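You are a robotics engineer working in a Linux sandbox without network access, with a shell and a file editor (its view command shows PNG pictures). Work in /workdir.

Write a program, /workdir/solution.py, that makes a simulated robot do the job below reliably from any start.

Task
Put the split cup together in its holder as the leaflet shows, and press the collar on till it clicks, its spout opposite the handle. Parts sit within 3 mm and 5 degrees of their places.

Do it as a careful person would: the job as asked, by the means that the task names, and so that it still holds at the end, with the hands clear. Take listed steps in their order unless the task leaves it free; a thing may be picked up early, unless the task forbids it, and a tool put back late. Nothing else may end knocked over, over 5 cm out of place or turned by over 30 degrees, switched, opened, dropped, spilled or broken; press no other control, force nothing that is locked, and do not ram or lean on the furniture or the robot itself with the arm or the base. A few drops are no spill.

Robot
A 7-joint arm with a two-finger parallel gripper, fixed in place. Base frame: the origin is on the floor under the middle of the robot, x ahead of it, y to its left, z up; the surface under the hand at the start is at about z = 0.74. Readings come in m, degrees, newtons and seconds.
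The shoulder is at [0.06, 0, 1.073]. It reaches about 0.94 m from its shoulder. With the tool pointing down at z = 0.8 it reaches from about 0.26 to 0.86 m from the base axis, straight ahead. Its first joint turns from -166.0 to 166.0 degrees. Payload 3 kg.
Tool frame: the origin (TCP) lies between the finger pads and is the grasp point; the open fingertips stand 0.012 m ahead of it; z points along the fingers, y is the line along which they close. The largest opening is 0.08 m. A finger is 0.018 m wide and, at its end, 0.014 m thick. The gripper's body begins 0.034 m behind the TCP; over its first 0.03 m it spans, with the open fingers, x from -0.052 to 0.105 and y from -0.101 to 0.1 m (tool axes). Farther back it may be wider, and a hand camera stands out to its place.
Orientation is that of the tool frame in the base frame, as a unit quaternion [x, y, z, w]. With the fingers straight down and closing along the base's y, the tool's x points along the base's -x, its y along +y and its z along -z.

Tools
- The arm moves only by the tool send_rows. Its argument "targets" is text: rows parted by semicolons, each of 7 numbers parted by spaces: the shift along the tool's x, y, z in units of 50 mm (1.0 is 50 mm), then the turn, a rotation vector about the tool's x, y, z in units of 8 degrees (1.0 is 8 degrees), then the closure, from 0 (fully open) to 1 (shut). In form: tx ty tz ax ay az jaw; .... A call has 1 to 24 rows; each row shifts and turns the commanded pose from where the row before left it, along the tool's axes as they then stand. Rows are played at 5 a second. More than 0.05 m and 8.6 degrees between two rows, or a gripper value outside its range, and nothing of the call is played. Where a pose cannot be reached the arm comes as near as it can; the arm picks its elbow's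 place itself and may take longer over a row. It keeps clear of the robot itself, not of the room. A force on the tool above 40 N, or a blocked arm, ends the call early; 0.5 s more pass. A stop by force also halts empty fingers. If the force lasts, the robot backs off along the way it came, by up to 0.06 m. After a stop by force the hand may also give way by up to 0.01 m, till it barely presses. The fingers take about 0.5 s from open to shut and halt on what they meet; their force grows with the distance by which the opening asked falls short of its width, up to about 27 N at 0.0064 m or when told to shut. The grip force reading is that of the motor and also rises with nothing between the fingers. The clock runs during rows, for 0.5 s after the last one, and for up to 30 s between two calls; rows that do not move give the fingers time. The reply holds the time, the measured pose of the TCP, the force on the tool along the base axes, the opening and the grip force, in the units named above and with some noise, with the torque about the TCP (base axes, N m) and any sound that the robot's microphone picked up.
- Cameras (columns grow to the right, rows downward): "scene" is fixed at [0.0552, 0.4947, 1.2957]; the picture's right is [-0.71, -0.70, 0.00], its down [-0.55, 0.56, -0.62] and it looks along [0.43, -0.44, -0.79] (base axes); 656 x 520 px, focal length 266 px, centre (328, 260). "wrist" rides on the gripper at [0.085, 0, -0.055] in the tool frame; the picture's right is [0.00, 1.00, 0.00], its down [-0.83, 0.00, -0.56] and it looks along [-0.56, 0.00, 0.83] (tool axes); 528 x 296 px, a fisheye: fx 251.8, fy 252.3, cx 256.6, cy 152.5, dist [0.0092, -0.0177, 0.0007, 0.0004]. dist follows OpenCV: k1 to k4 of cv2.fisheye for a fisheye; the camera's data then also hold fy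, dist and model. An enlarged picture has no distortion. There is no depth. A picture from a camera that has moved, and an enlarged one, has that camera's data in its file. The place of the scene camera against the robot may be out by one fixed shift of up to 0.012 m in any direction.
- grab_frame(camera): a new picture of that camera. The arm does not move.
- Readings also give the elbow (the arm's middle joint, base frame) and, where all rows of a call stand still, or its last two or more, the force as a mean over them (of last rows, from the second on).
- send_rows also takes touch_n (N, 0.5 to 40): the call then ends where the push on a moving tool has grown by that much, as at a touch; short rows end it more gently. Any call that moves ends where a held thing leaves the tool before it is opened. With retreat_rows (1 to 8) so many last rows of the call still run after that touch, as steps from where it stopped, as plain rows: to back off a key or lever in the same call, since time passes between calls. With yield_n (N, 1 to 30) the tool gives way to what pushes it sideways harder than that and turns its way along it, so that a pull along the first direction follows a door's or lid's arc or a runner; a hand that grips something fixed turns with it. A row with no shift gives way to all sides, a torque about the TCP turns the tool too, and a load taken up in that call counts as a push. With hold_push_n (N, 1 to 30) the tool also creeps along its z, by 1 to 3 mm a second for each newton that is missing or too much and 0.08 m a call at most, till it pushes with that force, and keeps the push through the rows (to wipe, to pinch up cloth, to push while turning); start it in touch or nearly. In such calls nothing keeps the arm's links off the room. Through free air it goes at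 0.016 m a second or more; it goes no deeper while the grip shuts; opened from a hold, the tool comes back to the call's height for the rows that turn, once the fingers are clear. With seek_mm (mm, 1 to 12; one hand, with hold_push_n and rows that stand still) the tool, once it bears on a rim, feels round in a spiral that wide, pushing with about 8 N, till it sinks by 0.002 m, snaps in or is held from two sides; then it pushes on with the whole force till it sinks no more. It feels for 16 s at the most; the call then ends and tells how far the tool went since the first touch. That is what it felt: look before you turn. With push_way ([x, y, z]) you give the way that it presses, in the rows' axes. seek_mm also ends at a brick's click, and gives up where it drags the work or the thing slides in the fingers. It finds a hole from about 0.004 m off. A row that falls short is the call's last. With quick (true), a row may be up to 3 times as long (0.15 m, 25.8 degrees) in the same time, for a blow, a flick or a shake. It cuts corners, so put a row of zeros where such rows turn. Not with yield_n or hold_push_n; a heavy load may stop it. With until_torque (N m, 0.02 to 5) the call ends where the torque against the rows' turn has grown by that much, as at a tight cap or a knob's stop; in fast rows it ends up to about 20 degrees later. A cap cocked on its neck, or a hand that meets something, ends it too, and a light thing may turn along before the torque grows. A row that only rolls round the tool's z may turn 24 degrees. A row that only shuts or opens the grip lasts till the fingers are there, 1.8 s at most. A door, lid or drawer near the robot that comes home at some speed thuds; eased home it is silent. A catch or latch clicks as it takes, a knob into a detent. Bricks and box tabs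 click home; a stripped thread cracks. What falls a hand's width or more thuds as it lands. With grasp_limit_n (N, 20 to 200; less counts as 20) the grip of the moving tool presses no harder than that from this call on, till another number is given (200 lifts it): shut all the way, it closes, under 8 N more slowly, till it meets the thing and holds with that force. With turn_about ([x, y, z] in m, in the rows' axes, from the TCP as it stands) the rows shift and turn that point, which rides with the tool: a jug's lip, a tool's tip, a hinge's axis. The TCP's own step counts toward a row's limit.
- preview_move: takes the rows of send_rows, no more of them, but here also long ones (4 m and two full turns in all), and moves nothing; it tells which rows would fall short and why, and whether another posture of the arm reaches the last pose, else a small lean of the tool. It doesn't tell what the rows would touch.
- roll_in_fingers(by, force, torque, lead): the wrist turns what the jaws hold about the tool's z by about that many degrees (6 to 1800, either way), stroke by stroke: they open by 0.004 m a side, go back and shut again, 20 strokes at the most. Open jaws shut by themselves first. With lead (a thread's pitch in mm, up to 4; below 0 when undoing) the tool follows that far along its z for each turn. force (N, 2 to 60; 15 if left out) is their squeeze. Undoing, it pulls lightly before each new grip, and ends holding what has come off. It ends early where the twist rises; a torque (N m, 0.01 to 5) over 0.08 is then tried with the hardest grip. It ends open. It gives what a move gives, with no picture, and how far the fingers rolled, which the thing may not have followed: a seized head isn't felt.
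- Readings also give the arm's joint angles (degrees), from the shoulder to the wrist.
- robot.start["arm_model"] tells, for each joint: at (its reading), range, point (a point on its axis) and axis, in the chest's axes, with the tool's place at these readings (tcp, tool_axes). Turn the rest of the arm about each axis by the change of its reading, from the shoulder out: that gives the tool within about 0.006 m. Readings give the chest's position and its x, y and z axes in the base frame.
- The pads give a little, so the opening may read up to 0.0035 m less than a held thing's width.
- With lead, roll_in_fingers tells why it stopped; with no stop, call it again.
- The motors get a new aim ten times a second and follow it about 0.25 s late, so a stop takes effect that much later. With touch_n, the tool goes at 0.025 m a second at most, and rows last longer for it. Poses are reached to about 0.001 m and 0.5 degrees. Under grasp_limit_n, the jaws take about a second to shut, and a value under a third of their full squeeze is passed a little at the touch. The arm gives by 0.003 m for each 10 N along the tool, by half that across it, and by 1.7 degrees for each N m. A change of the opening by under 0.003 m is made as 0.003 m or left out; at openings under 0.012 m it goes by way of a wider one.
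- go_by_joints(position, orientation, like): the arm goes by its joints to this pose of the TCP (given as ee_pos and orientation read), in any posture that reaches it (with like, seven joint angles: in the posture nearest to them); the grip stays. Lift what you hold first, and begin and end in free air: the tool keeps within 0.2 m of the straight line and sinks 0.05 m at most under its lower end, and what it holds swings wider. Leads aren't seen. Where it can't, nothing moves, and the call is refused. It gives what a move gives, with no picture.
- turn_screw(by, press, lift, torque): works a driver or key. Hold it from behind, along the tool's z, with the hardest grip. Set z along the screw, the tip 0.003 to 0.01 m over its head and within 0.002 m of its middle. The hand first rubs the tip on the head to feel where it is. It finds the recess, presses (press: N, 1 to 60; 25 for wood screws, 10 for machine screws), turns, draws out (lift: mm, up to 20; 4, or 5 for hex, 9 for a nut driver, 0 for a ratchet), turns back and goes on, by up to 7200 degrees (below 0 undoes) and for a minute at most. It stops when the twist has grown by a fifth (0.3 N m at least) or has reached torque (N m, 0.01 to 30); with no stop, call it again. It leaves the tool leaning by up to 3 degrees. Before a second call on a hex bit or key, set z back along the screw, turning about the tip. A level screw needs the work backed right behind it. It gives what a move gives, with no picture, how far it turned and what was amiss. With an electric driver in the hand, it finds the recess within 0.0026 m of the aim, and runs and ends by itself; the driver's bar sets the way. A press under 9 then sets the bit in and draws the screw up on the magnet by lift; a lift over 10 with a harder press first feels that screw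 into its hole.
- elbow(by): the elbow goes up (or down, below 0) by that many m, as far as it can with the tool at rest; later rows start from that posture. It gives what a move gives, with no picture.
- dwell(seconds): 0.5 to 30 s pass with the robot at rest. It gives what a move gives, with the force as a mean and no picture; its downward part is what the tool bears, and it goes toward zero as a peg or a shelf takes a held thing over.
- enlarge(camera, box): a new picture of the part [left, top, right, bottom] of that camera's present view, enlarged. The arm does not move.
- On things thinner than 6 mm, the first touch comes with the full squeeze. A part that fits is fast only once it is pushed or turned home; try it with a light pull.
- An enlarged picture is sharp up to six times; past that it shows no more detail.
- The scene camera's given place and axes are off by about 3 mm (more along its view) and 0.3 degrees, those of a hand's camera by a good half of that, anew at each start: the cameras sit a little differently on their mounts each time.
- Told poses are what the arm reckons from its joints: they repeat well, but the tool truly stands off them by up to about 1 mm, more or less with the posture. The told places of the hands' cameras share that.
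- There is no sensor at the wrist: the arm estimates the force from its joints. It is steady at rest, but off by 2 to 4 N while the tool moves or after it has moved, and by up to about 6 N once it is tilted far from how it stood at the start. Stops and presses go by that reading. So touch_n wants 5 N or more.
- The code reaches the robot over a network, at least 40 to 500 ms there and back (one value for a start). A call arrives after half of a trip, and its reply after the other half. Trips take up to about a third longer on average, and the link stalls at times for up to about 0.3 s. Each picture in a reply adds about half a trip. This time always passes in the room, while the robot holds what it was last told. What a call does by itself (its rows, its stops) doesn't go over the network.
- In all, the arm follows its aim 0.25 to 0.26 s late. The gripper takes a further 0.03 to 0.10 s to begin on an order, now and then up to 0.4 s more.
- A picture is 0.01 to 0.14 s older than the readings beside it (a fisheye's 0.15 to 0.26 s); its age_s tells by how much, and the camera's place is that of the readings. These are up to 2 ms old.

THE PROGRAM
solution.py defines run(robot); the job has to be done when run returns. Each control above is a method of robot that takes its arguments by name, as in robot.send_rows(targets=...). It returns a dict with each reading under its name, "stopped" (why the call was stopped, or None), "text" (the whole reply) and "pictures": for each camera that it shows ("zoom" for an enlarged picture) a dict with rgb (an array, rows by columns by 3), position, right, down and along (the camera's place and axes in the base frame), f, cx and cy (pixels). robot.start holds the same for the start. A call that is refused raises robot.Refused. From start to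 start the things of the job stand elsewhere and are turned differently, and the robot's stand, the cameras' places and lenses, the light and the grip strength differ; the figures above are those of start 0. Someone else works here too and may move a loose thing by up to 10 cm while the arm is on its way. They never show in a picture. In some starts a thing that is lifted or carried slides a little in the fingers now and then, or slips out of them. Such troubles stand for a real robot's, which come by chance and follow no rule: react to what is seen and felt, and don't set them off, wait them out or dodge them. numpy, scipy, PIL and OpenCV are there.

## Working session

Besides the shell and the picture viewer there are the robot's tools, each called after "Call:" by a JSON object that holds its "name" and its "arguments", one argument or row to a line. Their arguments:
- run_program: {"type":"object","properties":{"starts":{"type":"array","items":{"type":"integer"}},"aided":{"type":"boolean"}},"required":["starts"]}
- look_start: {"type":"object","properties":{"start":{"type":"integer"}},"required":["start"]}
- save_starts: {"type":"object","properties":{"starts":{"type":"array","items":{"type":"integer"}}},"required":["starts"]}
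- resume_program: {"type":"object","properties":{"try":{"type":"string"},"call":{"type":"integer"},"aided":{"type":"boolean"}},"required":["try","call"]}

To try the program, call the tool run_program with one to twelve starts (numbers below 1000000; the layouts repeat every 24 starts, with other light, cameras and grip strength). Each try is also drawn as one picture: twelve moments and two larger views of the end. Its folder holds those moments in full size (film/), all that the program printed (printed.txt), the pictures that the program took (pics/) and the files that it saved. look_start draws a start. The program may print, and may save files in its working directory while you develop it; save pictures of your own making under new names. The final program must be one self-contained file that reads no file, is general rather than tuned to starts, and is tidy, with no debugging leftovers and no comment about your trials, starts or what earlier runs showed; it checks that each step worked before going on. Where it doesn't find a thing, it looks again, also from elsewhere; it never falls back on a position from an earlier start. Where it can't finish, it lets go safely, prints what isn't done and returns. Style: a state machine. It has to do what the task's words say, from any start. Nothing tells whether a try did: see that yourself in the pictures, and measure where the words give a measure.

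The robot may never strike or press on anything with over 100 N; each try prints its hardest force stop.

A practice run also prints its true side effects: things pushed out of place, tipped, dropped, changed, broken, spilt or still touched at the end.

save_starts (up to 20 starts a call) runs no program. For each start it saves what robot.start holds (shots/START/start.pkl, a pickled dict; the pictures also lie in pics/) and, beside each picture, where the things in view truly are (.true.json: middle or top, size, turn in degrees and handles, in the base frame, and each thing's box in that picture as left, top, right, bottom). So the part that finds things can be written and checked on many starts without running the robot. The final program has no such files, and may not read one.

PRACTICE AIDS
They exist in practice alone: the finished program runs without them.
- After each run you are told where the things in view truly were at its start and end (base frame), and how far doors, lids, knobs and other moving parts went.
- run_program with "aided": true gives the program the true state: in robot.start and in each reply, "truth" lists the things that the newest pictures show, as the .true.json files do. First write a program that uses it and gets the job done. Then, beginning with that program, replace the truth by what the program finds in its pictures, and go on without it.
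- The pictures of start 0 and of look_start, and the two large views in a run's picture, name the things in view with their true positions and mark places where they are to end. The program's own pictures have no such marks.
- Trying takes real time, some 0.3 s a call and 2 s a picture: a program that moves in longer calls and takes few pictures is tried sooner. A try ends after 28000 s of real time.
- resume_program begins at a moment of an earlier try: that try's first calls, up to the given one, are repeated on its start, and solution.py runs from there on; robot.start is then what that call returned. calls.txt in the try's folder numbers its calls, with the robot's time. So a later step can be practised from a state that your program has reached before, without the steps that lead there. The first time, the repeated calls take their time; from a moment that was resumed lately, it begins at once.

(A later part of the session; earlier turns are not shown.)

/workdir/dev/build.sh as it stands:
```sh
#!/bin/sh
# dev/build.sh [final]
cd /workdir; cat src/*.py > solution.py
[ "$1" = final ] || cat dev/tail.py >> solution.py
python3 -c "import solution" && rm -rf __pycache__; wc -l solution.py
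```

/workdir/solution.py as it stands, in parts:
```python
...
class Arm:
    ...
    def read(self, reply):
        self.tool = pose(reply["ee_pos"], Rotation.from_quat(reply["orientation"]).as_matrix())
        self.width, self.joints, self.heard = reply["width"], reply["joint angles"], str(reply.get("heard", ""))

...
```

View /workdir/tmp/m423.png

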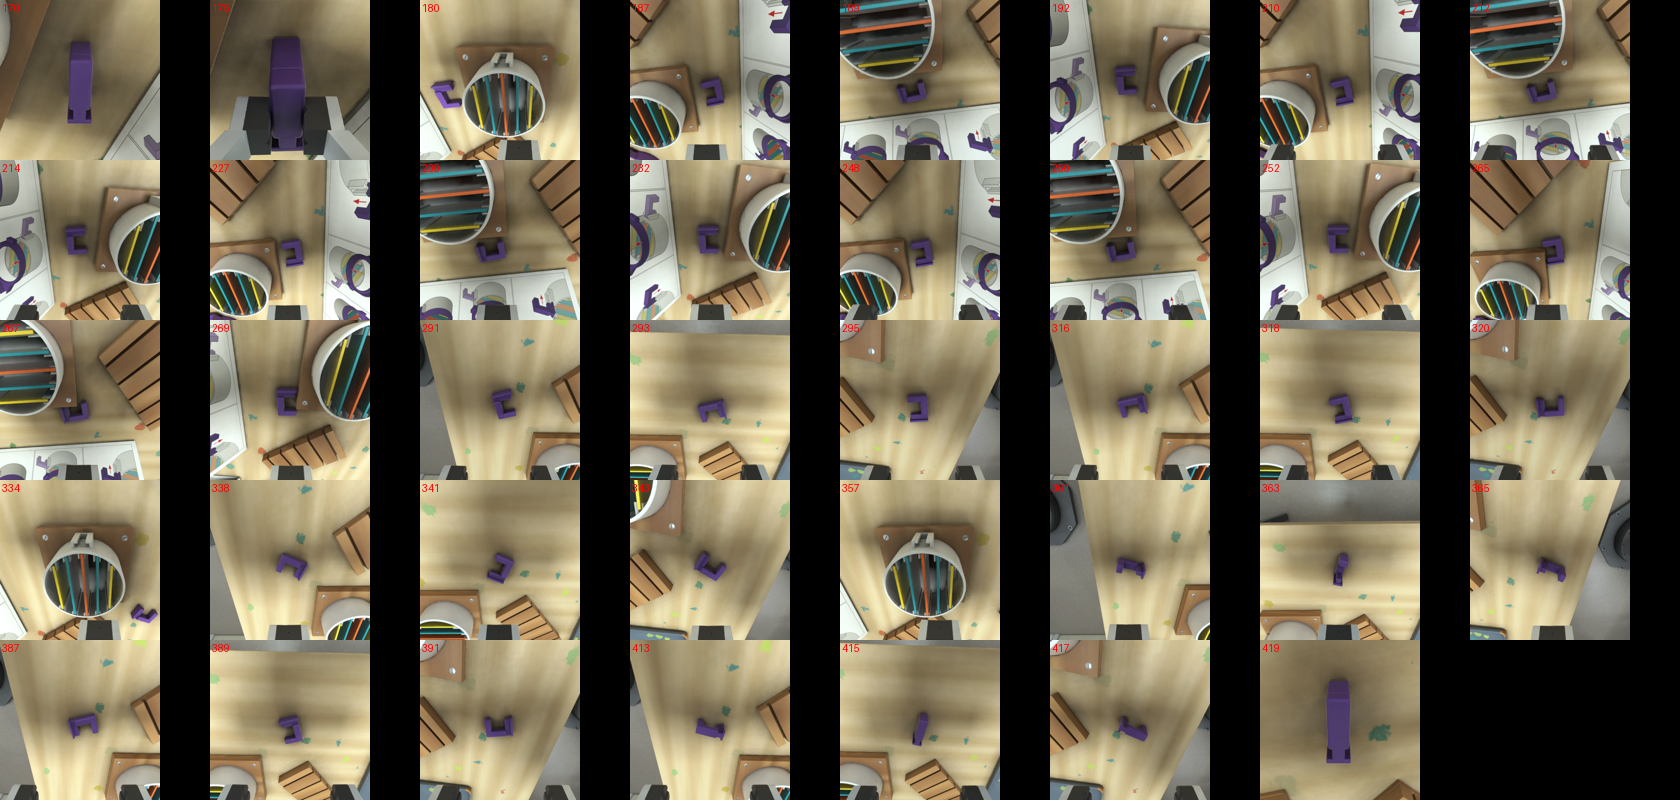

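```bash
cd /workdir && cp solution.py tmp/final_085.py && cat dev/tail.py && cat dev/drop.py && cat dev/resc.sh dev/resume.sh
```

```text
# ======== dev logging (not part of the final program)
import io as _io, contextlib as _cl, pickle as _pk, traceback as _tb
_LOG=[]; _ST=dict(state='',job=None,t=0,truth=None,n=0)
np.set_printoptions(precision=2,suppress=True,linewidth=200)
def _r(x,k=2): return np.round(np.asarray(x,float),k).tolist()
class _Robot:
    def __init__(s,r): s.r=r; s.start=r.start; s.Refused=r.Refused
    def __getattr__(s,name):
        def call(**k):
            try: rep=getattr(s.r,name)(**k)
            except s.Refused as e: print('   REFUSED',name,e); raise
            _ST['n']+=1; _ST['t']=rep.get('time',_ST['t']); _ST['rep']=rep if 'ee_pos' in rep else _ST.get('rep')
            if rep.get('heard'): print('   HEARD',rep['heard'],rep.get('contact_force'))
            if rep.get('stopped') and 'as much as was asked' not in rep['stopped']: print('   STOP',rep['stopped'],rep['ee_pos'],rep['contact_force'])
            if name in('grab_frame','enlarge'):
                j=_ST['job']; a=j.arm; _ST['truth']=rep.get('truth')
                _LOG.append(dict(n=_ST['n'],cam=k['camera'] if name=='grab_frame' else 'zoom',tag=_ST['state'],p=a.tool[:3,3].copy(),R=a.tool[:3,:3].copy(),width=a.width,truth=rep.get('truth'),time=_ST['t'],mount=a.mount.copy(),white=a.white.copy(),cup=j.cup,hold=j.hold))
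            return rep
        return call
def _wrap_state(name):
    f=getattr(Job,name)
    def g(self):
        _ST['state']=name+' '+(self.part.name if self.todo else ''); q=self.arm.joints; print('%s #%d t%.0f'%(_ST['state'],_ST['n'],_ST['t']),*(['Q',q] if abs(q[2])>45 else []))
        r=f(self)
        if name in('gauge','inspect') and self.cup is not None: print('   cup',_r(self.cup[:2,3]*1000,1),_r(bearing(self.cup[:3,0])),'mount',_r((self.arm.mount-CAMERA_MOUNT)*1000,1))
        if name=='size_up' and self.plan: print('   plan',_r(self.plan.grip.pose[:3,3]*1000,0),'w',self.plan.grip.width,'tilt',_r(angle_between(-UP,self.plan.tool[:3,2]),0),'goal',_r(self.plan.goal[:3,3]*1000,0))
        if name in('find','approach','search') and self.sighting and not (name=='find' and r==self.search): print('   sight',"t%.0f n%.0f"%(angle_between(UP,self.sighting.pose[:3,2]),angle_between(UP,self.sighting.pose[:3,1])),_r(self.sighting.middle*1000,0),_r(bearing(self.sighting.pose[:3,0]),0),_r(self.sighting.score))
        if name=='approach' and self.plan: print('   grip',_r(self.plan.grip.pose[:3,3]*1000,0),_r(bearing(-self.plan.grip.pose[:3,0]),0),'lean',_r(angle_between(-UP,self.plan.tool[:3,2]),1))
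        if name in('pinch','lift','align') and self.hold is not None: print('   hold',_r(change_between(inverse(self.plan.grip.pose),self.hold),1),'w',self.arm.width,'sup',_r(_ST.get('sup',0)),'ov',_r(self.part.overlap(self.hold)*1000,1))
        return r
    g.__name__=name; setattr(Job,name,g)
for _n in 'get_ready survey gauge inspect find approach grasp lift put_back align insert push_home press recover give_up finish pinch back_off size_up drag set_down scoop search salvage stand_up'.split():
    if hasattr(Job,_n): _wrap_state(_n)
_fit=fit
def fit(*a,**k):
    r=_fit(*a,**k)
    if a[2] is not None: _ST.setdefault('sups',[]).append(r[1]); _ST['sup']=max(_ST['sups'])
    return r
_look=Arm.look
def _look2(self,*a,**k):
    _ST['sups']=[]; return _look(self,*a,**k)
Arm.look=_look2
_go=Arm.go
def _go2(self,target,*a,**k):
    r=_go(self,target,*a,**k); j=_ST['job']; d=change_between(within_reach(target),self.tool)
    if _ST['state'].startswith('insert') and j.hold is not None and k.get('touch'):
        m=place(inverse(j.cup@j.part.seat)@self.tool@j.hold,j.part.mouth)-j.part.mouth-j.part.travel*UP
        print('   mouth',_r(m*1000,1),'touch' if r else '',_r(change_between(j.cup@j.part.seat,self.tool@j.hold)[3:],1))
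    elif r: print('   touch',_r(d[:3],1),_ST['rep']['contact_force'])
    elif not k.get('pressing') and length(d[:3])>3: print('   OFF',_r(d,1),_ST['rep']['joint angles'])
    return r
Arm.go=_go2
def run(robot):
    b=_io.StringIO()
    try:
        with _cl.redirect_stdout(b):
            _ST['job']=j=Job(_Robot(robot)); j.run(); print('END t%.0f calls %d'%(_ST['t'],_ST['n']))
    except Exception: b.write(_tb.format_exc())
    finally: open('out.txt','w').write(b.getvalue()); _pk.dump(_LOG,open('log.pkl','wb')); print(*b.getvalue().splitlines()[-2:])
_can=Arm.can_go
def _can2(self,*t):
    r=_can(self,*t)
    if not r: print('   cannot go')
    return r
Arm.can_go=_can2
# practice harness: lets one part go in mid-carry. DROP=(names, stop afterwards)
_rows=Arm.rows; _D={}
def _rows2(self,poses):
    t=_rows(self,poses); j=_ST['job']
    if 'rng' not in _D:
        _D['rng']=g=np.random.default_rng(int(abs(self.first_tool[:3,3]).sum()*1e4)); _D['k']=DROP[0][g.integers(len(DROP[0]))]; _D['f']=g.uniform(*DROP[2])
    if _ST['state'].startswith('align') and len(j.done)==_D['k'] and 'done' not in _D and len(poses)>3:
        R=[r.split() for r in t.split('; ')]; k=int(_D['f']*len(R)); _D['done']=1
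        for r in R[k:]: r[6]='%.3f'%(1-(j.plan.grip.width+.004)/.08)
        t='; '.join(' '.join(r) for r in R); print('   OFF DROP',j.part.name,k,len(R))
    return t
Arm.rows=_rows2
if DROP[1]:
    _find=Job.find
    def _find2(self):
        if 'done' not in _D: return _find(self)
        _ST['state']='dropped'
        for b,l in [(0,.17),(0,-.17),(0,0)]: self.overlook(self.cup[:3,3],b,l); self.arm.look()
        self.arm.look([box((-220,220),(-170,170),(-68,))],pose(self.cup[:3,3],turn(z=azimuth(self.cup[:3,3])+90)))
    Job.find=_find2
#!/bin/sh
# dev/resc.sh RUN [lines]: the rescue part of a run, short
sed -n '/OFF DROP/,$p' /workdir/runs/$1/out.txt | grep -v "mouth\|^lift\|^pinch\|^grasp\|^insert\|cup \[\|^align\|hold \|^inspect\|   grip \|OFF \[" | awk '/^[a-z]/{printf "\n%s",$0;next}{sub(/^ +/," ");printf "%s",$0}' | sed 's/ divider//; s/\.0\b//g' | grep -v "^find [a-z]* #[0-9]* t[0-9]*$" | head -${2:-40}; echo
#!/bin/sh
# dev/resume.sh RUN CALL: builds a solution that takes up RUN's knowledge of cup and camera
cd /workdir; dev/build.sh
python3 - "$1" "$2" >> solution.py <<'P'
import sys; sys.path.insert(0,'dev')
from logs import load
e=[e for e in load('runs/'+sys.argv[1]) if e['n']<=int(sys.argv[2])][-1]
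print(f"""
def _ready(self):
    self.cup=np.array({e['cup'].tolist()}); self.arm.mount=np.array({e['mount'].tolist()}); self.arm.white=np.array({e['white'].tolist()})
    for p in self.todo: p.astray=p.name=={e['tag'].split(' ',1)[1]!r}
    return self.inspect
Job.get_ready=_ready""")
P
```

```bash
cd /workdir && dev/build.sh && tail -3 solution.py
```

```text
1785 solution.py
    if not r: print('   cannot go')
    return r
Arm.can_go=_can2
```

Call:
{"name": "run_program", "arguments": {
  "starts": [423,416,409],
  "aided": false
}}

```text
start 423: the program ran to its end; ended at 334 s after 206 calls; force stops 0; side effects: none; picture: runs/086_start423/film.png
truly, at the start (base frame, m): short divider middle [0.532, 0.596, 0.775], turned -8.0 degrees; medium divider middle [0.52, 0.5, 0.775], turned -8.0 degrees; long divider middle [0.536, 0.627, 0.775], turned -8.0 degrees; medium divider middle [0.528, 0.564, 0.775], turned -8.0 degrees; short divider middle [0.524, 0.532, 0.775], turned -8.0 degrees; slide-in handle middle [0.705, 0.483, 0.756], turned 159.0 degrees; spout collar middle [0.681, 0.2, 0.752], turned -39.0 degrees; pouring strainer middle [0.235, 0.581, 0.757], turned -45.0 degrees; slotted block middle [0.528, 0.564, 0.751], turned -8.0 degrees; split cup body middle [0.634, 0.409, 0.777], turned -45.0 degrees; drip tray middle [0.359, 0.705, 0.747], turned -45.0 degrees
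truly, at the end (base frame, m): short divider middle [0.655, 0.435, 0.779], turned 135.0 degrees; medium divider middle [0.643, 0.423, 0.779], turned 135.0 degrees; long divider middle [0.631, 0.411, 0.779], turned 135.0 degrees; medium divider middle [0.619, 0.4, 0.779], turned 135.0 degrees; short divider middle [0.608, 0.387, 0.779], turned 135.0 degrees; slide-in handle middle [0.686, 0.357, 0.782], turned -45.0 degrees; spout collar middle [0.628, 0.414, 0.812], turned -46.0 degrees; split cup body middle [0.634, 0.408, 0.777], turned -45.0 degrees; slotted block middle [0.528, 0.564, 0.751], turned -7.0 degrees; split cup leaflet middle [0.828, 0.57, 0.873], turned -42.0 degrees
Done: the dividers and the handle are in their seats, and the collar has clicked. END t334 calls 206

start 416: the program ran to its end; ended at 291 s after 181 calls; force stops 0; side effects: none; picture: runs/086_start416/film.png
truly, at the start (base frame, m): short divider middle [-0.009, 0.803, 0.775], turned -4.0 degrees; medium divider middle [-0.017, 0.707, 0.775], turned -4.0 degrees; long divider middle [-0.007, 0.835, 0.775], turned -4.0 degrees; medium divider middle [-0.012, 0.771, 0.775], turned -4.0 degrees; short divider middle [-0.014, 0.739, 0.775], turned -4.0 degrees; slide-in handle middle [0.35, 0.597, 0.756], turned -129.0 degrees; spout collar middle [0.34, 0.723, 0.752], turned -3.0 degrees; split cup body middle [0.159, 0.737, 0.777], turned 0.0 degrees; slotted block middle [-0.012, 0.771, 0.751], turned -4.0 degrees; pouring strainer middle [-0.245, 0.577, 0.757], turned 0.0 degrees
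truly, at the end (base frame, m): short divider middle [0.154, 0.772, 0.779], turned 0.0 degrees; medium divider middle [0.155, 0.754, 0.779], turned 0.0 degrees; long divider middle [0.154, 0.737, 0.779], turned 0.0 degrees; medium divider middle [0.155, 0.721, 0.779], turned 0.0 degrees; short divider middle [0.155, 0.703, 0.779], turned 0.0 degrees; slide-in handle middle [0.231, 0.738, 0.782], turned 0.0 degrees; spout collar middle [0.15, 0.737, 0.812], turned 0.0 degrees; split cup body middle [0.159, 0.737, 0.777], turned 0.0 degrees; slotted block middle [-0.012, 0.788, 0.751], turned -5.0 degrees; split cup leaflet middle [0.13, 1.007, 0.873], turned 1.0 degrees
Done: the dividers and the handle are in their seats, and the collar has clicked. END t290 calls 181

start 409: the program ran to its end; ended at 436 s after 234 calls; force stops 0; side effects: none; picture: runs/086_start409/film.png
truly, at the start (base frame, m): short divider middle [0.018, 0.774, 0.775], turned -9.0 degrees; medium divider middle [0.003, 0.679, 0.775], turned -9.0 degrees; long divider middle [0.023, 0.805, 0.775], turned -9.0 degrees; medium divider middle [0.013, 0.742, 0.775], turned -9.0 degrees; short divider middle [0.008, 0.711, 0.775], turned -9.0 degrees; slide-in handle middle [0.329, 0.603, 0.756], turned 172.0 degrees; spout collar middle [0.383, 0.771, 0.752], turned -176.0 degrees; pouring strainer middle [-0.195, 0.627, 0.757], turned 0.0 degrees
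truly, at the end (base frame, m): short divider middle [0.206, 0.753, 0.779], turned 1.0 degrees; medium divider middle [0.205, 0.804, 0.779], turned 1.0 degrees; long divider middle [0.205, 0.787, 0.779], turned 1.0 degrees; medium divider middle [0.205, 0.77, 0.779], turned 1.0 degrees; short divider middle [0.204, 0.821, 0.779], turned 1.0 degrees; slide-in handle middle [0.282, 0.788, 0.782], turned 1.0 degrees; spout collar middle [0.201, 0.787, 0.812], turned 1.0 degrees; split cup body middle [0.209, 0.787, 0.777], turned 1.0 degrees; split cup leaflet middle [0.215, 1.03, 0.873], turned 15.0 degrees; slotted block middle [0.014, 0.745, 0.751], turned -8.0 degrees
Done: the dividers and the handle are in their seats, and the collar has clicked. END t436 calls 234
```

```bash
cd /workdir && dev/build.sh final; python3 dev/sum.py 086; sed -n '/^find handle/,/^find collar/p' runs/086_start423/out.txt | cut -c1-220
```

```text
1718 solution.py
409 OK t436  han:faglAI.H. col:fa?ZVS?aglAI.P.
416 OK t290  lon:sG.faaglAR. | lon/pinch#24 sup 0.54 | lon/align#29 STOP stopped in row 8: the held thing left the tool; the commanded pos | sho/pinch#84 sup 0.53 | sho/lift#86 slid -8.4
423 OK t334 
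find handle #134 t217 Q [-8.0, 52.2, 54.3, 90.5, -46.8, 62.6, -76.6]
   sight t0 n90 [705.0, 482.0, 756.0] 161.0 0.89
approach handle #138 t224 Q [-9.5, 19.4, 63.3, 113.5, -20.0, 59.5, 14.0]
   sight t0 n90 [706.0, 483.0, 756.0] 159.0 0.95
   grip [1.0, 0.0, 36.0] 180.0 lean 2.5
grasp handle #140 t228
pinch handle #142 t235
   hold [-0.2, 0.0, -1.1, 0.0, -1.4, 0.0] w 0.0133 sup 0.97 ov 7.0
lift handle #144 t236
   hold [-0.1, 0.5, -0.6, 0.9, -1.2, 0.1] w 0.0133 sup 0.98 ov 7.4
align handle #147 t240
   hold [0.2, 0.4, -1.2, 0.4, -1.2, 0.1] w 0.0133 sup 0.98 ov 6.8
insert handle #150 t246 Q [-6.9, 58.9, 52.8, 78.9, -46.9, 66.8, -83.8]
   mouth [0.8, -0.3, 2.9]  [0.1, 0.1, 0.2]
   mouth [0.1, 0.6, 3.1]  [0.1, 0.1, -0.2]
   mouth [-0.4, -0.0, 2.7]  [-0.0, 0.0, 0.2]
   mouth [-0.2, -0.1, 2.2]  [-0.0, 0.0, 0.2]
   mouth [0.0, -0.3, -32.9]  [0.1, 0.2, -0.3]
inspect handle #162 t264 Q [-6.8, 59.8, 51.6, 80.3, -47.8, 63.8, -83.0]
   cup [631.4, 410.8] -44.49 mount [-2.6, 0.5, 3.7]
find collar #165 t267 Q [-8.8, 52.7, 55.3, 90.7, -47.9, 62.8, -76.4]
```

```bash
cd /workdir && sed -n '1,60p' runs/086_start416/out.txt | cut -c1-260; echo; grep -h "^   grip \[1.0" runs/0[5-8]*/out.txt | awk '{print $4}' | sort | uniq -c
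```

```text
get_ready long divider #0 t0
survey long divider #1 t0
gauge long divider #7 t6
   cup [154.4, 737.5] 0.0 mount [0.5, 1.2, -4.1]
inspect long divider #14 t21
   cup [154.0, 737.5] 0.03 mount [0.5, 1.2, -4.1]
find long divider #16 t22
   sight t0 n90 [-4.0, 841.0, 783.0] 161.0 0.61
approach long divider #18 t27
   sight t0 n90 [-8.0, 834.0, 776.0] -4.0 0.63
   grip [0.0, 0.0, 40.0] 180.0 lean 11.8
approach long divider #20 t31
   sight t0 n90 [-8.0, 835.0, 777.0] -4.0 0.74
   grip [0.0, 0.0, 40.0] 180.0 lean 11.7
grasp long divider #22 t34
pinch long divider #24 t40
   hold [1.3, -0.0, -2.5, -0.0, -2.0, -0.0] w 0.0026 sup 0.54 ov 27.5
lift long divider #26 t42
   hold [1.3, 0.0, -2.3, 0.0, -2.0, -0.0] w 0.0026 sup 0.7 ov 27.6
align long divider #29 t45
   STOP stopped in row 8: the held thing left the tool; the commanded pose is now the measured one [0.156, 0.738, 0.8861] [-1.9, 0.1, 1.2]
recover long divider #30 t48
inspect long divider #30 t48
   cup [154.5, 737.1] 0.07 mount [0.5, 1.2, -4.1]
find medium divider #32 t49
   sight t1 n89 [-16.0, 710.0, 783.0] 174.0 0.78
approach medium divider #34 t53
   sight t3 n93 [-16.0, 716.0, 776.0] 175.0 0.69
   grip [0.0, 0.0, 40.0] 180.0 lean 0.0
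grasp medium divider #36 t57
pinch medium divider #38 t64
   hold [-0.9, 0.0, 0.3, 0.0, -0.2, -0.0] w 0.0026 sup 0.83 ov 30.3
lift medium divider #40 t65
   hold [-0.9, 0.0, 0.2, 0.0, -0.2, 0.0] w 0.0026 sup 0.91 ov 30.2
align medium divider #43 t69
   hold [-0.9, 0.0, 0.6, 0.0, -0.2, 0.0] w 0.0026 sup 0.96 ov 30.6
insert medium divider #46 t71
   mouth [-0.0, -0.2, 2.3]  [0.0, 0.1, 0.2]
   mouth [-0.2, 0.0, -25.3]  [0.0, 0.1, 0.2]
inspect medium divider #52 t82
   cup [154.4, 737.2] 0.25 mount [0.5, 1.2, -4.1]
find medium divider #55 t85
   sight t1 n91 [-14.0, 785.0, 783.0] 174.0 0.74
approach medium divider #57 t89
   sight t0 n90 [-12.0, 783.0, 777.0] 175.0 0.9
   grip [0.0, 0.0, 40.0] 180.0 lean 0.0
grasp medium divider #59 t93
pinch medium divider #61 t100
   hold [-1.1, 0.0, 1.1, 0.0, -0.2, 0.0] w 0.0026 sup 0.75 ov 31.1
lift medium divider #63 t101
   hold [-1.2, 0.0, 1.0, 0.0, -0.2, -0.0] w 0.0026 sup 0.92 ov 31.0
align medium divider #66 t104
   hold [-1.1, 0.0, 0.9, 0.0, -0.2, -0.0] w 0.0026 sup 0.91 ov 30.9
insert medium divider #69 t107
   mouth [-0.5, 0.0, 2.6]  [0.0, 0.1, -0.0]
   mouth [0.3, 0.0, -25.1]  [0.2, -0.3, -0.1]
inspect medium divider #75 t118
   cup [154.2, 737.3] 0.28 mount [0.5, 1.2, -4.1]
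find short divider #78 t120
   sight t1 n89 [-8.0, 811.0, 783.0] -6.0 0.87

    121 20.0]
     29 36.0]
```

```bash
cd /workdir && cmp solution.py tmp/final_085.py && echo same-as-084/085 && python3 - <<'E'
import ast,re,collections
s=open('solution.py').read(); t=ast.parse(s)
names=set()
for n in ast.walk(t):
    if isinstance(n,(ast.FunctionDef,ast.ClassDef)): names.add(n.name)
    elif isinstance(n,ast.Name) and isinstance(n.ctx,ast.Store): names.add(n.id)
    elif isinstance(n,ast.Attribute) and isinstance(n.ctx,ast.Store): names.add(n.attr)
    elif isinstance(n,ast.alias): names.add(n.asname or n.name)
used=collections.Counter()
for n in ast.walk(t):
    if isinstance(n,ast.Name) and isinstance(n.ctx,ast.Load): used[n.id]+=1
    elif isinstance(n,ast.Attribute) and isinstance(n.ctx,ast.Load): used[n.attr]+=1
print('unused:',sorted(n for n in names if not used[n]))
print('prints:',re.findall(r'print\(.*',s))
E
```

```text
same-as-084/085
unused: ['_', '__init__']
prints: ['print("Done: the dividers and the handle are in their seats, and the collar has clicked.")', 'print("Not done:", ", ".join(part.name for part in self.todo))']
```

Call:
{"name": "run_program", "arguments": {
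  "starts": [505,1010,2051,3076,4109,5134,6151,7208,8233,9258,10299,11324],
  "aided": false
}}

```text
start 505: the program ran to its end; ended at 437 s after 244 calls; force stops 0; side effects: none; picture: runs/087_start505/film.png
truly, at the start (base frame, m): short divider middle [0.018, 0.774, 0.775], turned -9.0 degrees; medium divider middle [0.003, 0.679, 0.775], turned -9.0 degrees; long divider middle [0.023, 0.805, 0.775], turned -9.0 degrees; medium divider middle [0.013, 0.742, 0.775], turned -9.0 degrees; short divider middle [0.008, 0.711, 0.775], turned -9.0 degrees; slide-in handle middle [0.328, 0.603, 0.756], turned 172.0 degrees; spout collar middle [0.383, 0.771, 0.752], turned -176.0 degrees; pouring strainer middle [-0.195, 0.627, 0.757], turned 0.0 degrees
truly, at the end (base frame, m): short divider middle [0.205, 0.754, 0.779], turned 1.0 degrees; medium divider middle [0.203, 0.805, 0.779], turned 1.0 degrees; long divider middle [0.204, 0.787, 0.779], turned 1.0 degrees; medium divider middle [0.204, 0.771, 0.779], turned 1.0 degrees; short divider middle [0.203, 0.822, 0.779], turned 1.0 degrees; slide-in handle middle [0.281, 0.79, 0.782], turned 1.0 degrees; spout collar middle [0.201, 0.788, 0.812], turned 2.0 degrees; split cup body middle [0.209, 0.788, 0.777], turned 1.0 degrees; split cup leaflet middle [0.215, 1.03, 0.873], turned 15.0 degrees; slotted block middle [0.013, 0.744, 0.751], turned -9.0 degrees
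Done: the dividers and the handle are in their seats, and the collar has clicked.

start 1010: the program ran to its end; ended at 309 s after 205 calls; force stops 0; side effects: none; picture: runs/087_start1010/film.png
truly, at the start (base frame, m): short divider middle [0.521, 0.583, 0.775], turned -17.0 degrees; medium divider middle [0.492, 0.491, 0.775], turned -17.0 degrees; long divider middle [0.53, 0.613, 0.775], turned -17.0 degrees; medium divider middle [0.511, 0.552, 0.775], turned -17.0 degrees; short divider middle [0.501, 0.522, 0.775], turned -17.0 degrees; slide-in handle middle [0.617, 0.281, 0.756], turned 173.0 degrees; spout collar middle [0.788, 0.326, 0.752], turned -160.0 degrees
truly, at the end (base frame, m): short divider middle [0.69, 0.471, 0.779], turned 135.0 degrees; medium divider middle [0.678, 0.459, 0.779], turned 135.0 degrees; long divider middle [0.666, 0.447, 0.779], turned 135.0 degrees; medium divider middle [0.654, 0.435, 0.779], turned 135.0 degrees; short divider middle [0.643, 0.423, 0.779], turned 135.0 degrees; slide-in handle middle [0.72, 0.393, 0.782], turned -45.0 degrees; spout collar middle [0.663, 0.45, 0.812], turned -44.0 degrees; split cup body middle [0.669, 0.444, 0.777], turned -45.0 degrees; slotted block middle [0.511, 0.553, 0.751], turned -17.0 degrees; split cup leaflet middle [0.851, 0.645, 0.873], turned -62.0 degrees
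Done: the dividers and the handle are in their seats, and the collar has clicked.

start 2051: the program ran to its end; ended at 310 s after 213 calls; force stops 0; side effects: none; picture: runs/087_start2051/film.png
truly, at the start (base frame, m): short divider middle [0.345, 0.526, 0.775], turned -10.0 degrees; medium divider middle [0.329, 0.431, 0.775], turned -10.0 degrees; long divider middle [0.351, 0.557, 0.775], turned -10.0 degrees; medium divider middle [0.34, 0.494, 0.775], turned -10.0 degrees; short divider middle [0.335, 0.463, 0.775], turned -10.0 degrees; slide-in handle middle [0.571, 0.271, 0.756], turned -83.0 degrees; spout collar middle [0.688, 0.353, 0.752], turned 135.0 degrees; split cup body middle [0.528, 0.444, 0.777], turned -45.0 degrees; slotted block middle [0.34, 0.494, 0.751], turned -10.0 degrees
truly, at the end (base frame, m): short divider middle [0.501, 0.424, 0.779], turned 134.0 degrees; medium divider middle [0.537, 0.459, 0.779], turned 134.0 degrees; long divider middle [0.525, 0.447, 0.779], turned 134.0 degrees; medium divider middle [0.513, 0.435, 0.779], turned 134.0 degrees; short divider middle [0.549, 0.471, 0.779], turned 134.0 degrees; slide-in handle middle [0.579, 0.393, 0.782], turned -46.0 degrees; spout collar middle [0.522, 0.45, 0.812], turned -46.0 degrees; split cup body middle [0.528, 0.444, 0.777], turned -46.0 degrees; slotted block middle [0.34, 0.493, 0.751], turned -10.0 degrees; split cup leaflet middle [0.75, 0.63, 0.873], turned -55.0 degrees
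Done: the dividers and the handle are in their seats, and the collar has clicked.

start 3076: the program ran to its end; ended at 396 s after 205 calls; force stops 0; side effects: none; picture: runs/087_start3076/film.png
truly, at the start (base frame, m): short divider middle [0.024, 0.758, 0.775], turned 1.0 degrees; medium divider middle [0.026, 0.662, 0.775], turned 1.0 degrees; long divider middle [0.024, 0.79, 0.775], turned 1.0 degrees; medium divider middle [0.025, 0.726, 0.775], turned 1.0 degrees; short divider middle [0.025, 0.694, 0.775], turned 1.0 degrees; slide-in handle middle [0.106, 0.517, 0.756], turned -70.0 degrees; spout collar middle [0.226, 0.536, 0.752], turned -2.0 degrees; split cup body middle [0.209, 0.687, 0.777], turned 0.0 degrees
truly, at the end (base frame, m): short divider middle [0.204, 0.722, 0.779], turned -179.0 degrees; medium divider middle [0.205, 0.704, 0.779], turned -179.0 degrees; long divider middle [0.205, 0.688, 0.779], turned 1.0 degrees; medium divider middle [0.205, 0.67, 0.779], turned -179.0 degrees; short divider middle [0.206, 0.654, 0.779], turned -179.0 degrees; slide-in handle middle [0.281, 0.689, 0.782], turned 1.0 degrees; spout collar middle [0.201, 0.688, 0.812], turned 1.0 degrees; split cup body middle [0.209, 0.688, 0.777], turned 1.0 degrees; slotted block middle [0.025, 0.729, 0.751], turned 1.0 degrees; split cup leaflet middle [0.189, 0.961, 0.873], turned 8.0 degrees
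Done: the dividers and the handle are in their seats, and the collar has clicked.

start 4109: the program ran to its end; ended at 717 s after 306 calls; force stops 0; side effects: none; picture: runs/087_start4109/film.png
truly, at the start (base frame, m): short divider middle [0.003, 0.524, 0.775], turned 0.0 degrees; medium divider middle [0.003, 0.428, 0.775], turned 0.0 degrees; long divider middle [0.004, 0.556, 0.775], turned 0.0 degrees; medium divider middle [0.003, 0.492, 0.775], turned 0.0 degrees; short divider middle [0.003, 0.46, 0.775], turned 0.0 degrees; slide-in handle middle [0.198, 0.479, 0.756], turned 177.0 degrees; spout collar middle [0.36, 0.595, 0.752], turned 44.0 degrees; pouring strainer middle [-0.245, 0.427, 0.757], turned 0.0 degrees; drip tray middle [-0.245, 0.602, 0.747], turned 0.0 degrees; slotted block middle [0.003, 0.492, 0.751], turned 0.0 degrees; small white canvas middle [-0.465, 0.497, 0.748], turned 0.0 degrees; cork block middle [-0.465, 0.647, 0.75], turned 0.0 degrees; canvas leaflet middle [-0.34, 0.866, 0.873], turned 0.0 degrees
truly, at the end (base frame, m): short divider middle [0.003, 0.525, 0.775], turned 0.0 degrees; medium divider middle [0.003, 0.43, 0.775], turned 0.0 degrees; long divider middle [0.154, 0.588, 0.781], turned 113.0 degrees; medium divider middle [0.003, 0.493, 0.775], turned 0.0 degrees; short divider middle [0.003, 0.461, 0.775], turned 0.0 degrees; slide-in handle middle [0.198, 0.479, 0.756], turned 177.0 degrees; spout collar middle [0.36, 0.595, 0.752], turned 44.0 degrees; split cup body middle [0.159, 0.587, 0.777], turned 1.0 degrees; split cup leaflet middle [0.158, 0.872, 0.873], turned -9.0 degrees; slotted block middle [0.003, 0.493, 0.751], turned 0.0 degrees; drip tray middle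 [-0.245, 0.602, 0.747], turned 0.0 degrees
Not done: long divider, medium divider, medium divider, short divider, short divider, handle, collar

start 5134: the program ran to its end; ended at 307 s after 197 calls; force stops 0; side effects: none; picture: runs/087_start5134/film.png
truly, at the start (base frame, m): short divider middle [0.382, 0.447, 0.775], turned -21.0 degrees; medium divider middle [0.348, 0.357, 0.775], turned -21.0 degrees; long divider middle [0.394, 0.477, 0.775], turned -21.0 degrees; medium divider middle [0.371, 0.417, 0.775], turned -21.0 degrees; short divider middle [0.36, 0.387, 0.775], turned -21.0 degrees; slide-in handle middle [0.468, 0.21, 0.756], turned -5.0 degrees; spout collar middle [0.633, 0.244, 0.752], turned 60.0 degrees; pouring strainer middle [0.129, 0.546, 0.757], turned -45.0 degrees; slotted block middle [0.371, 0.417, 0.751], turned -21.0 degrees
truly, at the end (base frame, m): short divider middle [0.501, 0.353, 0.779], turned 136.0 degrees; medium divider middle [0.537, 0.388, 0.779], turned 135.0 degrees; long divider middle [0.526, 0.377, 0.779], turned 136.0 degrees; medium divider middle [0.514, 0.364, 0.779], turned 136.0 degrees; short divider middle [0.549, 0.4, 0.779], turned 136.0 degrees; slide-in handle middle [0.58, 0.323, 0.782], turned -44.0 degrees; spout collar middle [0.522, 0.379, 0.812], turned -44.0 degrees; split cup body middle [0.528, 0.374, 0.777], turned -44.0 degrees; slotted block middle [0.371, 0.417, 0.751], turned -20.0 degrees; split cup leaflet middle [0.744, 0.549, 0.873], turned -31.0 degrees
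Done: the dividers and the handle are in their seats, and the collar has clicked.

start 6151: the program ran to its end; ended at 286 s after 198 calls; force stops 0; side effects: none; picture: runs/087_start6151/film.png
truly, at the start (base frame, m): short divider middle [0.466, 0.462, 0.775], turned -80.0 degrees; medium divider middle [0.372, 0.445, 0.775], turned -80.0 degrees; long divider middle [0.498, 0.468, 0.775], turned -80.0 degrees; medium divider middle [0.435, 0.457, 0.775], turned -80.0 degrees; short divider middle [0.403, 0.451, 0.775], turned -80.0 degrees; slide-in handle middle [0.42, 0.151, 0.756], turned -106.0 degrees; spout collar middle [0.587, 0.122, 0.752], turned 61.0 degrees; split cup body middle [0.528, 0.302, 0.777], turned -45.0 degrees; slotted block middle [0.435, 0.457, 0.751], turned -80.0 degrees
truly, at the end (base frame, m): short divider middle [0.55, 0.329, 0.779], turned -46.0 degrees; medium divider middle [0.537, 0.317, 0.779], turned -46.0 degrees; long divider middle [0.525, 0.306, 0.779], turned -46.0 degrees; medium divider middle [0.513, 0.294, 0.779], turned -46.0 degrees; short divider middle [0.501, 0.282, 0.779], turned -46.0 degrees; slide-in handle middle [0.578, 0.25, 0.782], turned -46.0 degrees; spout collar middle [0.522, 0.309, 0.812], turned -46.0 degrees; split cup body middle [0.528, 0.303, 0.777], turned -46.0 degrees; slotted block middle [0.436, 0.457, 0.751], turned -80.0 degrees; split cup leaflet middle [0.713, 0.511, 0.873], turned -54.0 degrees
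Done: the dividers and the handle are in their seats, and the collar has clicked.

start 7208: the program ran to its end; ended at 334 s after 220 calls; force stops 0; side effects: none; picture: runs/087_start7208/film.png
truly, at the start (base frame, m): short divider middle [-0.009, 0.803, 0.775], turned -4.0 degrees; medium divider middle [-0.017, 0.707, 0.775], turned -4.0 degrees; long divider middle [-0.007, 0.835, 0.775], turned -4.0 degrees; medium divider middle [-0.012, 0.771, 0.775], turned -4.0 degrees; short divider middle [-0.014, 0.739, 0.775], turned -4.0 degrees; slide-in handle middle [0.35, 0.597, 0.756], turned -129.0 degrees; spout collar middle [0.34, 0.723, 0.752], turned -3.0 degrees; pouring strainer middle [-0.245, 0.577, 0.757], turned 0.0 degrees; slotted block middle [-0.012, 0.771, 0.751], turned -4.0 degrees
truly, at the end (base frame, m): short divider middle [0.155, 0.771, 0.779], turned 0.0 degrees; medium divider middle [0.155, 0.755, 0.779], turned 0.0 degrees; long divider middle [0.154, 0.738, 0.779], turned 0.0 degrees; medium divider middle [0.154, 0.72, 0.779], turned 0.0 degrees; short divider middle [0.154, 0.704, 0.779], turned -1.0 degrees; slide-in handle middle [0.231, 0.737, 0.782], turned 0.0 degrees; spout collar middle [0.15, 0.738, 0.812], turned -1.0 degrees; split cup body middle [0.159, 0.737, 0.777], turned 0.0 degrees; slotted block middle [-0.011, 0.784, 0.751], turned -5.0 degrees; split cup leaflet middle [0.13, 1.007, 0.873], turned 1.0 degrees
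Done: the dividers and the handle are in their seats, and the collar has clicked.

start 8233: the program ran to its end; ended at 422 s after 232 calls; force stops 0; side effects: none; picture: runs/087_start8233/film.png
truly, at the start (base frame, m): short divider middle [0.018, 0.774, 0.775], turned -9.0 degrees; medium divider middle [0.003, 0.679, 0.775], turned -9.0 degrees; long divider middle [0.023, 0.805, 0.775], turned -9.0 degrees; medium divider middle [0.013, 0.742, 0.775], turned -9.0 degrees; short divider middle [0.008, 0.711, 0.775], turned -9.0 degrees; slide-in handle middle [0.328, 0.603, 0.756], turned 172.0 degrees; spout collar middle [0.383, 0.771, 0.752], turned -176.0 degrees
truly, at the end (base frame, m): short divider middle [0.206, 0.754, 0.779], turned 1.0 degrees; medium divider middle [0.204, 0.804, 0.779], turned 1.0 degrees; long divider middle [0.205, 0.787, 0.779], turned 1.0 degrees; medium divider middle [0.205, 0.771, 0.779], turned 1.0 degrees; short divider middle [0.205, 0.821, 0.779], turned 1.0 degrees; slide-in handle middle [0.282, 0.789, 0.782], turned 1.0 degrees; spout collar middle [0.201, 0.787, 0.812], turned 1.0 degrees; split cup body middle [0.209, 0.788, 0.777], turned 1.0 degrees; split cup leaflet middle [0.215, 1.03, 0.873], turned 15.0 degrees; slotted block middle [0.013, 0.743, 0.751], turned -9.0 degrees
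Done: the dividers and the handle are in their seats, and the collar has clicked.

start 9258: the program ran to its end; ended at 290 s after 193 calls; force stops 0; side effects: none; picture: runs/087_start9258/film.png
truly, at the start (base frame, m): short divider middle [0.429, 0.51, 0.775], turned -15.0 degrees; medium divider middle [0.404, 0.417, 0.775], turned -15.0 degrees; long divider middle [0.437, 0.541, 0.775], turned -15.0 degrees; medium divider middle [0.42, 0.479, 0.775], turned -15.0 degrees; short divider middle [0.412, 0.448, 0.775], turned -15.0 degrees; slide-in handle middle [0.501, 0.218, 0.756], turned 145.0 degrees; spout collar middle [0.728, 0.251, 0.752], turned -94.0 degrees; pouring strainer middle [0.2, 0.546, 0.757], turned -45.0 degrees; slotted block middle [0.42, 0.479, 0.751], turned -15.0 degrees; drip tray middle [0.323, 0.67, 0.747], turned -45.0 degrees; small white canvas middle [0.093, 0.751, 0.748], turned -45.0 degrees
truly, at the end (base frame, m): short divider middle [0.62, 0.401, 0.779], turned 135.0 degrees; medium divider middle [0.607, 0.389, 0.779], turned 135.0 degrees; long divider middle [0.596, 0.377, 0.779], turned 135.0 degrees; medium divider middle [0.584, 0.365, 0.779], turned 135.0 degrees; short divider middle [0.571, 0.352, 0.779], turned 135.0 degrees; slide-in handle middle [0.65, 0.322, 0.782], turned -45.0 degrees; spout collar middle [0.593, 0.379, 0.812], turned -45.0 degrees; split cup body middle [0.599, 0.374, 0.777], turned -45.0 degrees; slotted block middle [0.42, 0.479, 0.751], turned -15.0 degrees; split cup leaflet middle [0.807, 0.531, 0.873], turned -39.0 degrees
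Done: the dividers and the handle are in their seats, and the collar has clicked.

start 10299: the program ran to its end; ended at 516 s after 256 calls; force stops 0; side effects: none; picture: runs/087_start10299/film.png
truly, at the start (base frame, m): short divider middle [0.44, 0.585, 0.775], turned -22.0 degrees; medium divider middle [0.403, 0.497, 0.775], turned -22.0 degrees; long divider middle [0.452, 0.615, 0.775], turned -22.0 degrees; medium divider middle [0.428, 0.556, 0.775], turned -22.0 degrees; short divider middle [0.415, 0.526, 0.775], turned -22.0 degrees; slide-in handle middle [0.516, 0.192, 0.756], turned -122.0 degrees; spout collar middle [0.707, 0.307, 0.752], turned -117.0 degrees; split cup body middle [0.563, 0.409, 0.777], turned -45.0 degrees; slotted block middle [0.428, 0.556, 0.751], turned -22.0 degrees
truly, at the end (base frame, m): short divider middle [0.584, 0.436, 0.779], turned 135.0 degrees; medium divider middle [0.572, 0.424, 0.779], turned 135.0 degrees; long divider middle [0.56, 0.411, 0.779], turned 135.0 degrees; medium divider middle [0.549, 0.399, 0.779], turned 135.0 degrees; short divider middle [0.537, 0.387, 0.779], turned 135.0 degrees; slide-in handle middle [0.615, 0.358, 0.782], turned -45.0 degrees; spout collar middle [0.558, 0.415, 0.812], turned -45.0 degrees; split cup body middle [0.563, 0.409, 0.777], turned -45.0 degrees; split cup leaflet middle [0.713, 0.599, 0.873], turned -41.0 degrees; slotted block middle [0.428, 0.556, 0.751], turned -22.0 degrees
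Done: the dividers and the handle are in their seats, and the collar has clicked.

start 11324: the program ran to its end; ended at 667 s after 342 calls; force stops 0; side effects: none; picture: runs/087_start11324/film.png
truly, at the start (base frame, m): short divider middle [-0.006, 0.709, 0.775], turned 6.0 degrees; medium divider middle [0.004, 0.613, 0.775], turned 6.0 degrees; long divider middle [-0.01, 0.741, 0.775], turned 6.0 degrees; medium divider middle [-0.003, 0.677, 0.775], turned 6.0 degrees; short divider middle [0.001, 0.645, 0.775], turned 6.0 degrees; slide-in handle middle [0.183, 0.517, 0.756], turned 23.0 degrees; spout collar middle [0.322, 0.69, 0.752], turned 166.0 degrees; split cup body middle [0.159, 0.687, 0.777], turned 0.0 degrees
truly, at the end (base frame, m): short divider middle [0.154, 0.722, 0.779], turned -179.0 degrees; medium divider middle [0.155, 0.705, 0.779], turned -179.0 degrees; long divider middle [0.155, 0.687, 0.779], turned -179.0 degrees; medium divider middle [0.156, 0.67, 0.779], turned -179.0 degrees; short divider middle [0.156, 0.654, 0.779], turned -179.0 degrees; slide-in handle middle [0.232, 0.689, 0.782], turned 1.0 degrees; spout collar middle [0.151, 0.687, 0.812], turned 4.0 degrees; split cup body middle [0.159, 0.688, 0.777], turned 1.0 degrees; slotted block middle [-0.021, 0.689, 0.751], turned 13.0 degrees; split cup leaflet middle [0.171, 0.968, 0.873], turned 13.0 degrees
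Done: the dividers and the handle are in their seats, and the collar has clicked.
```

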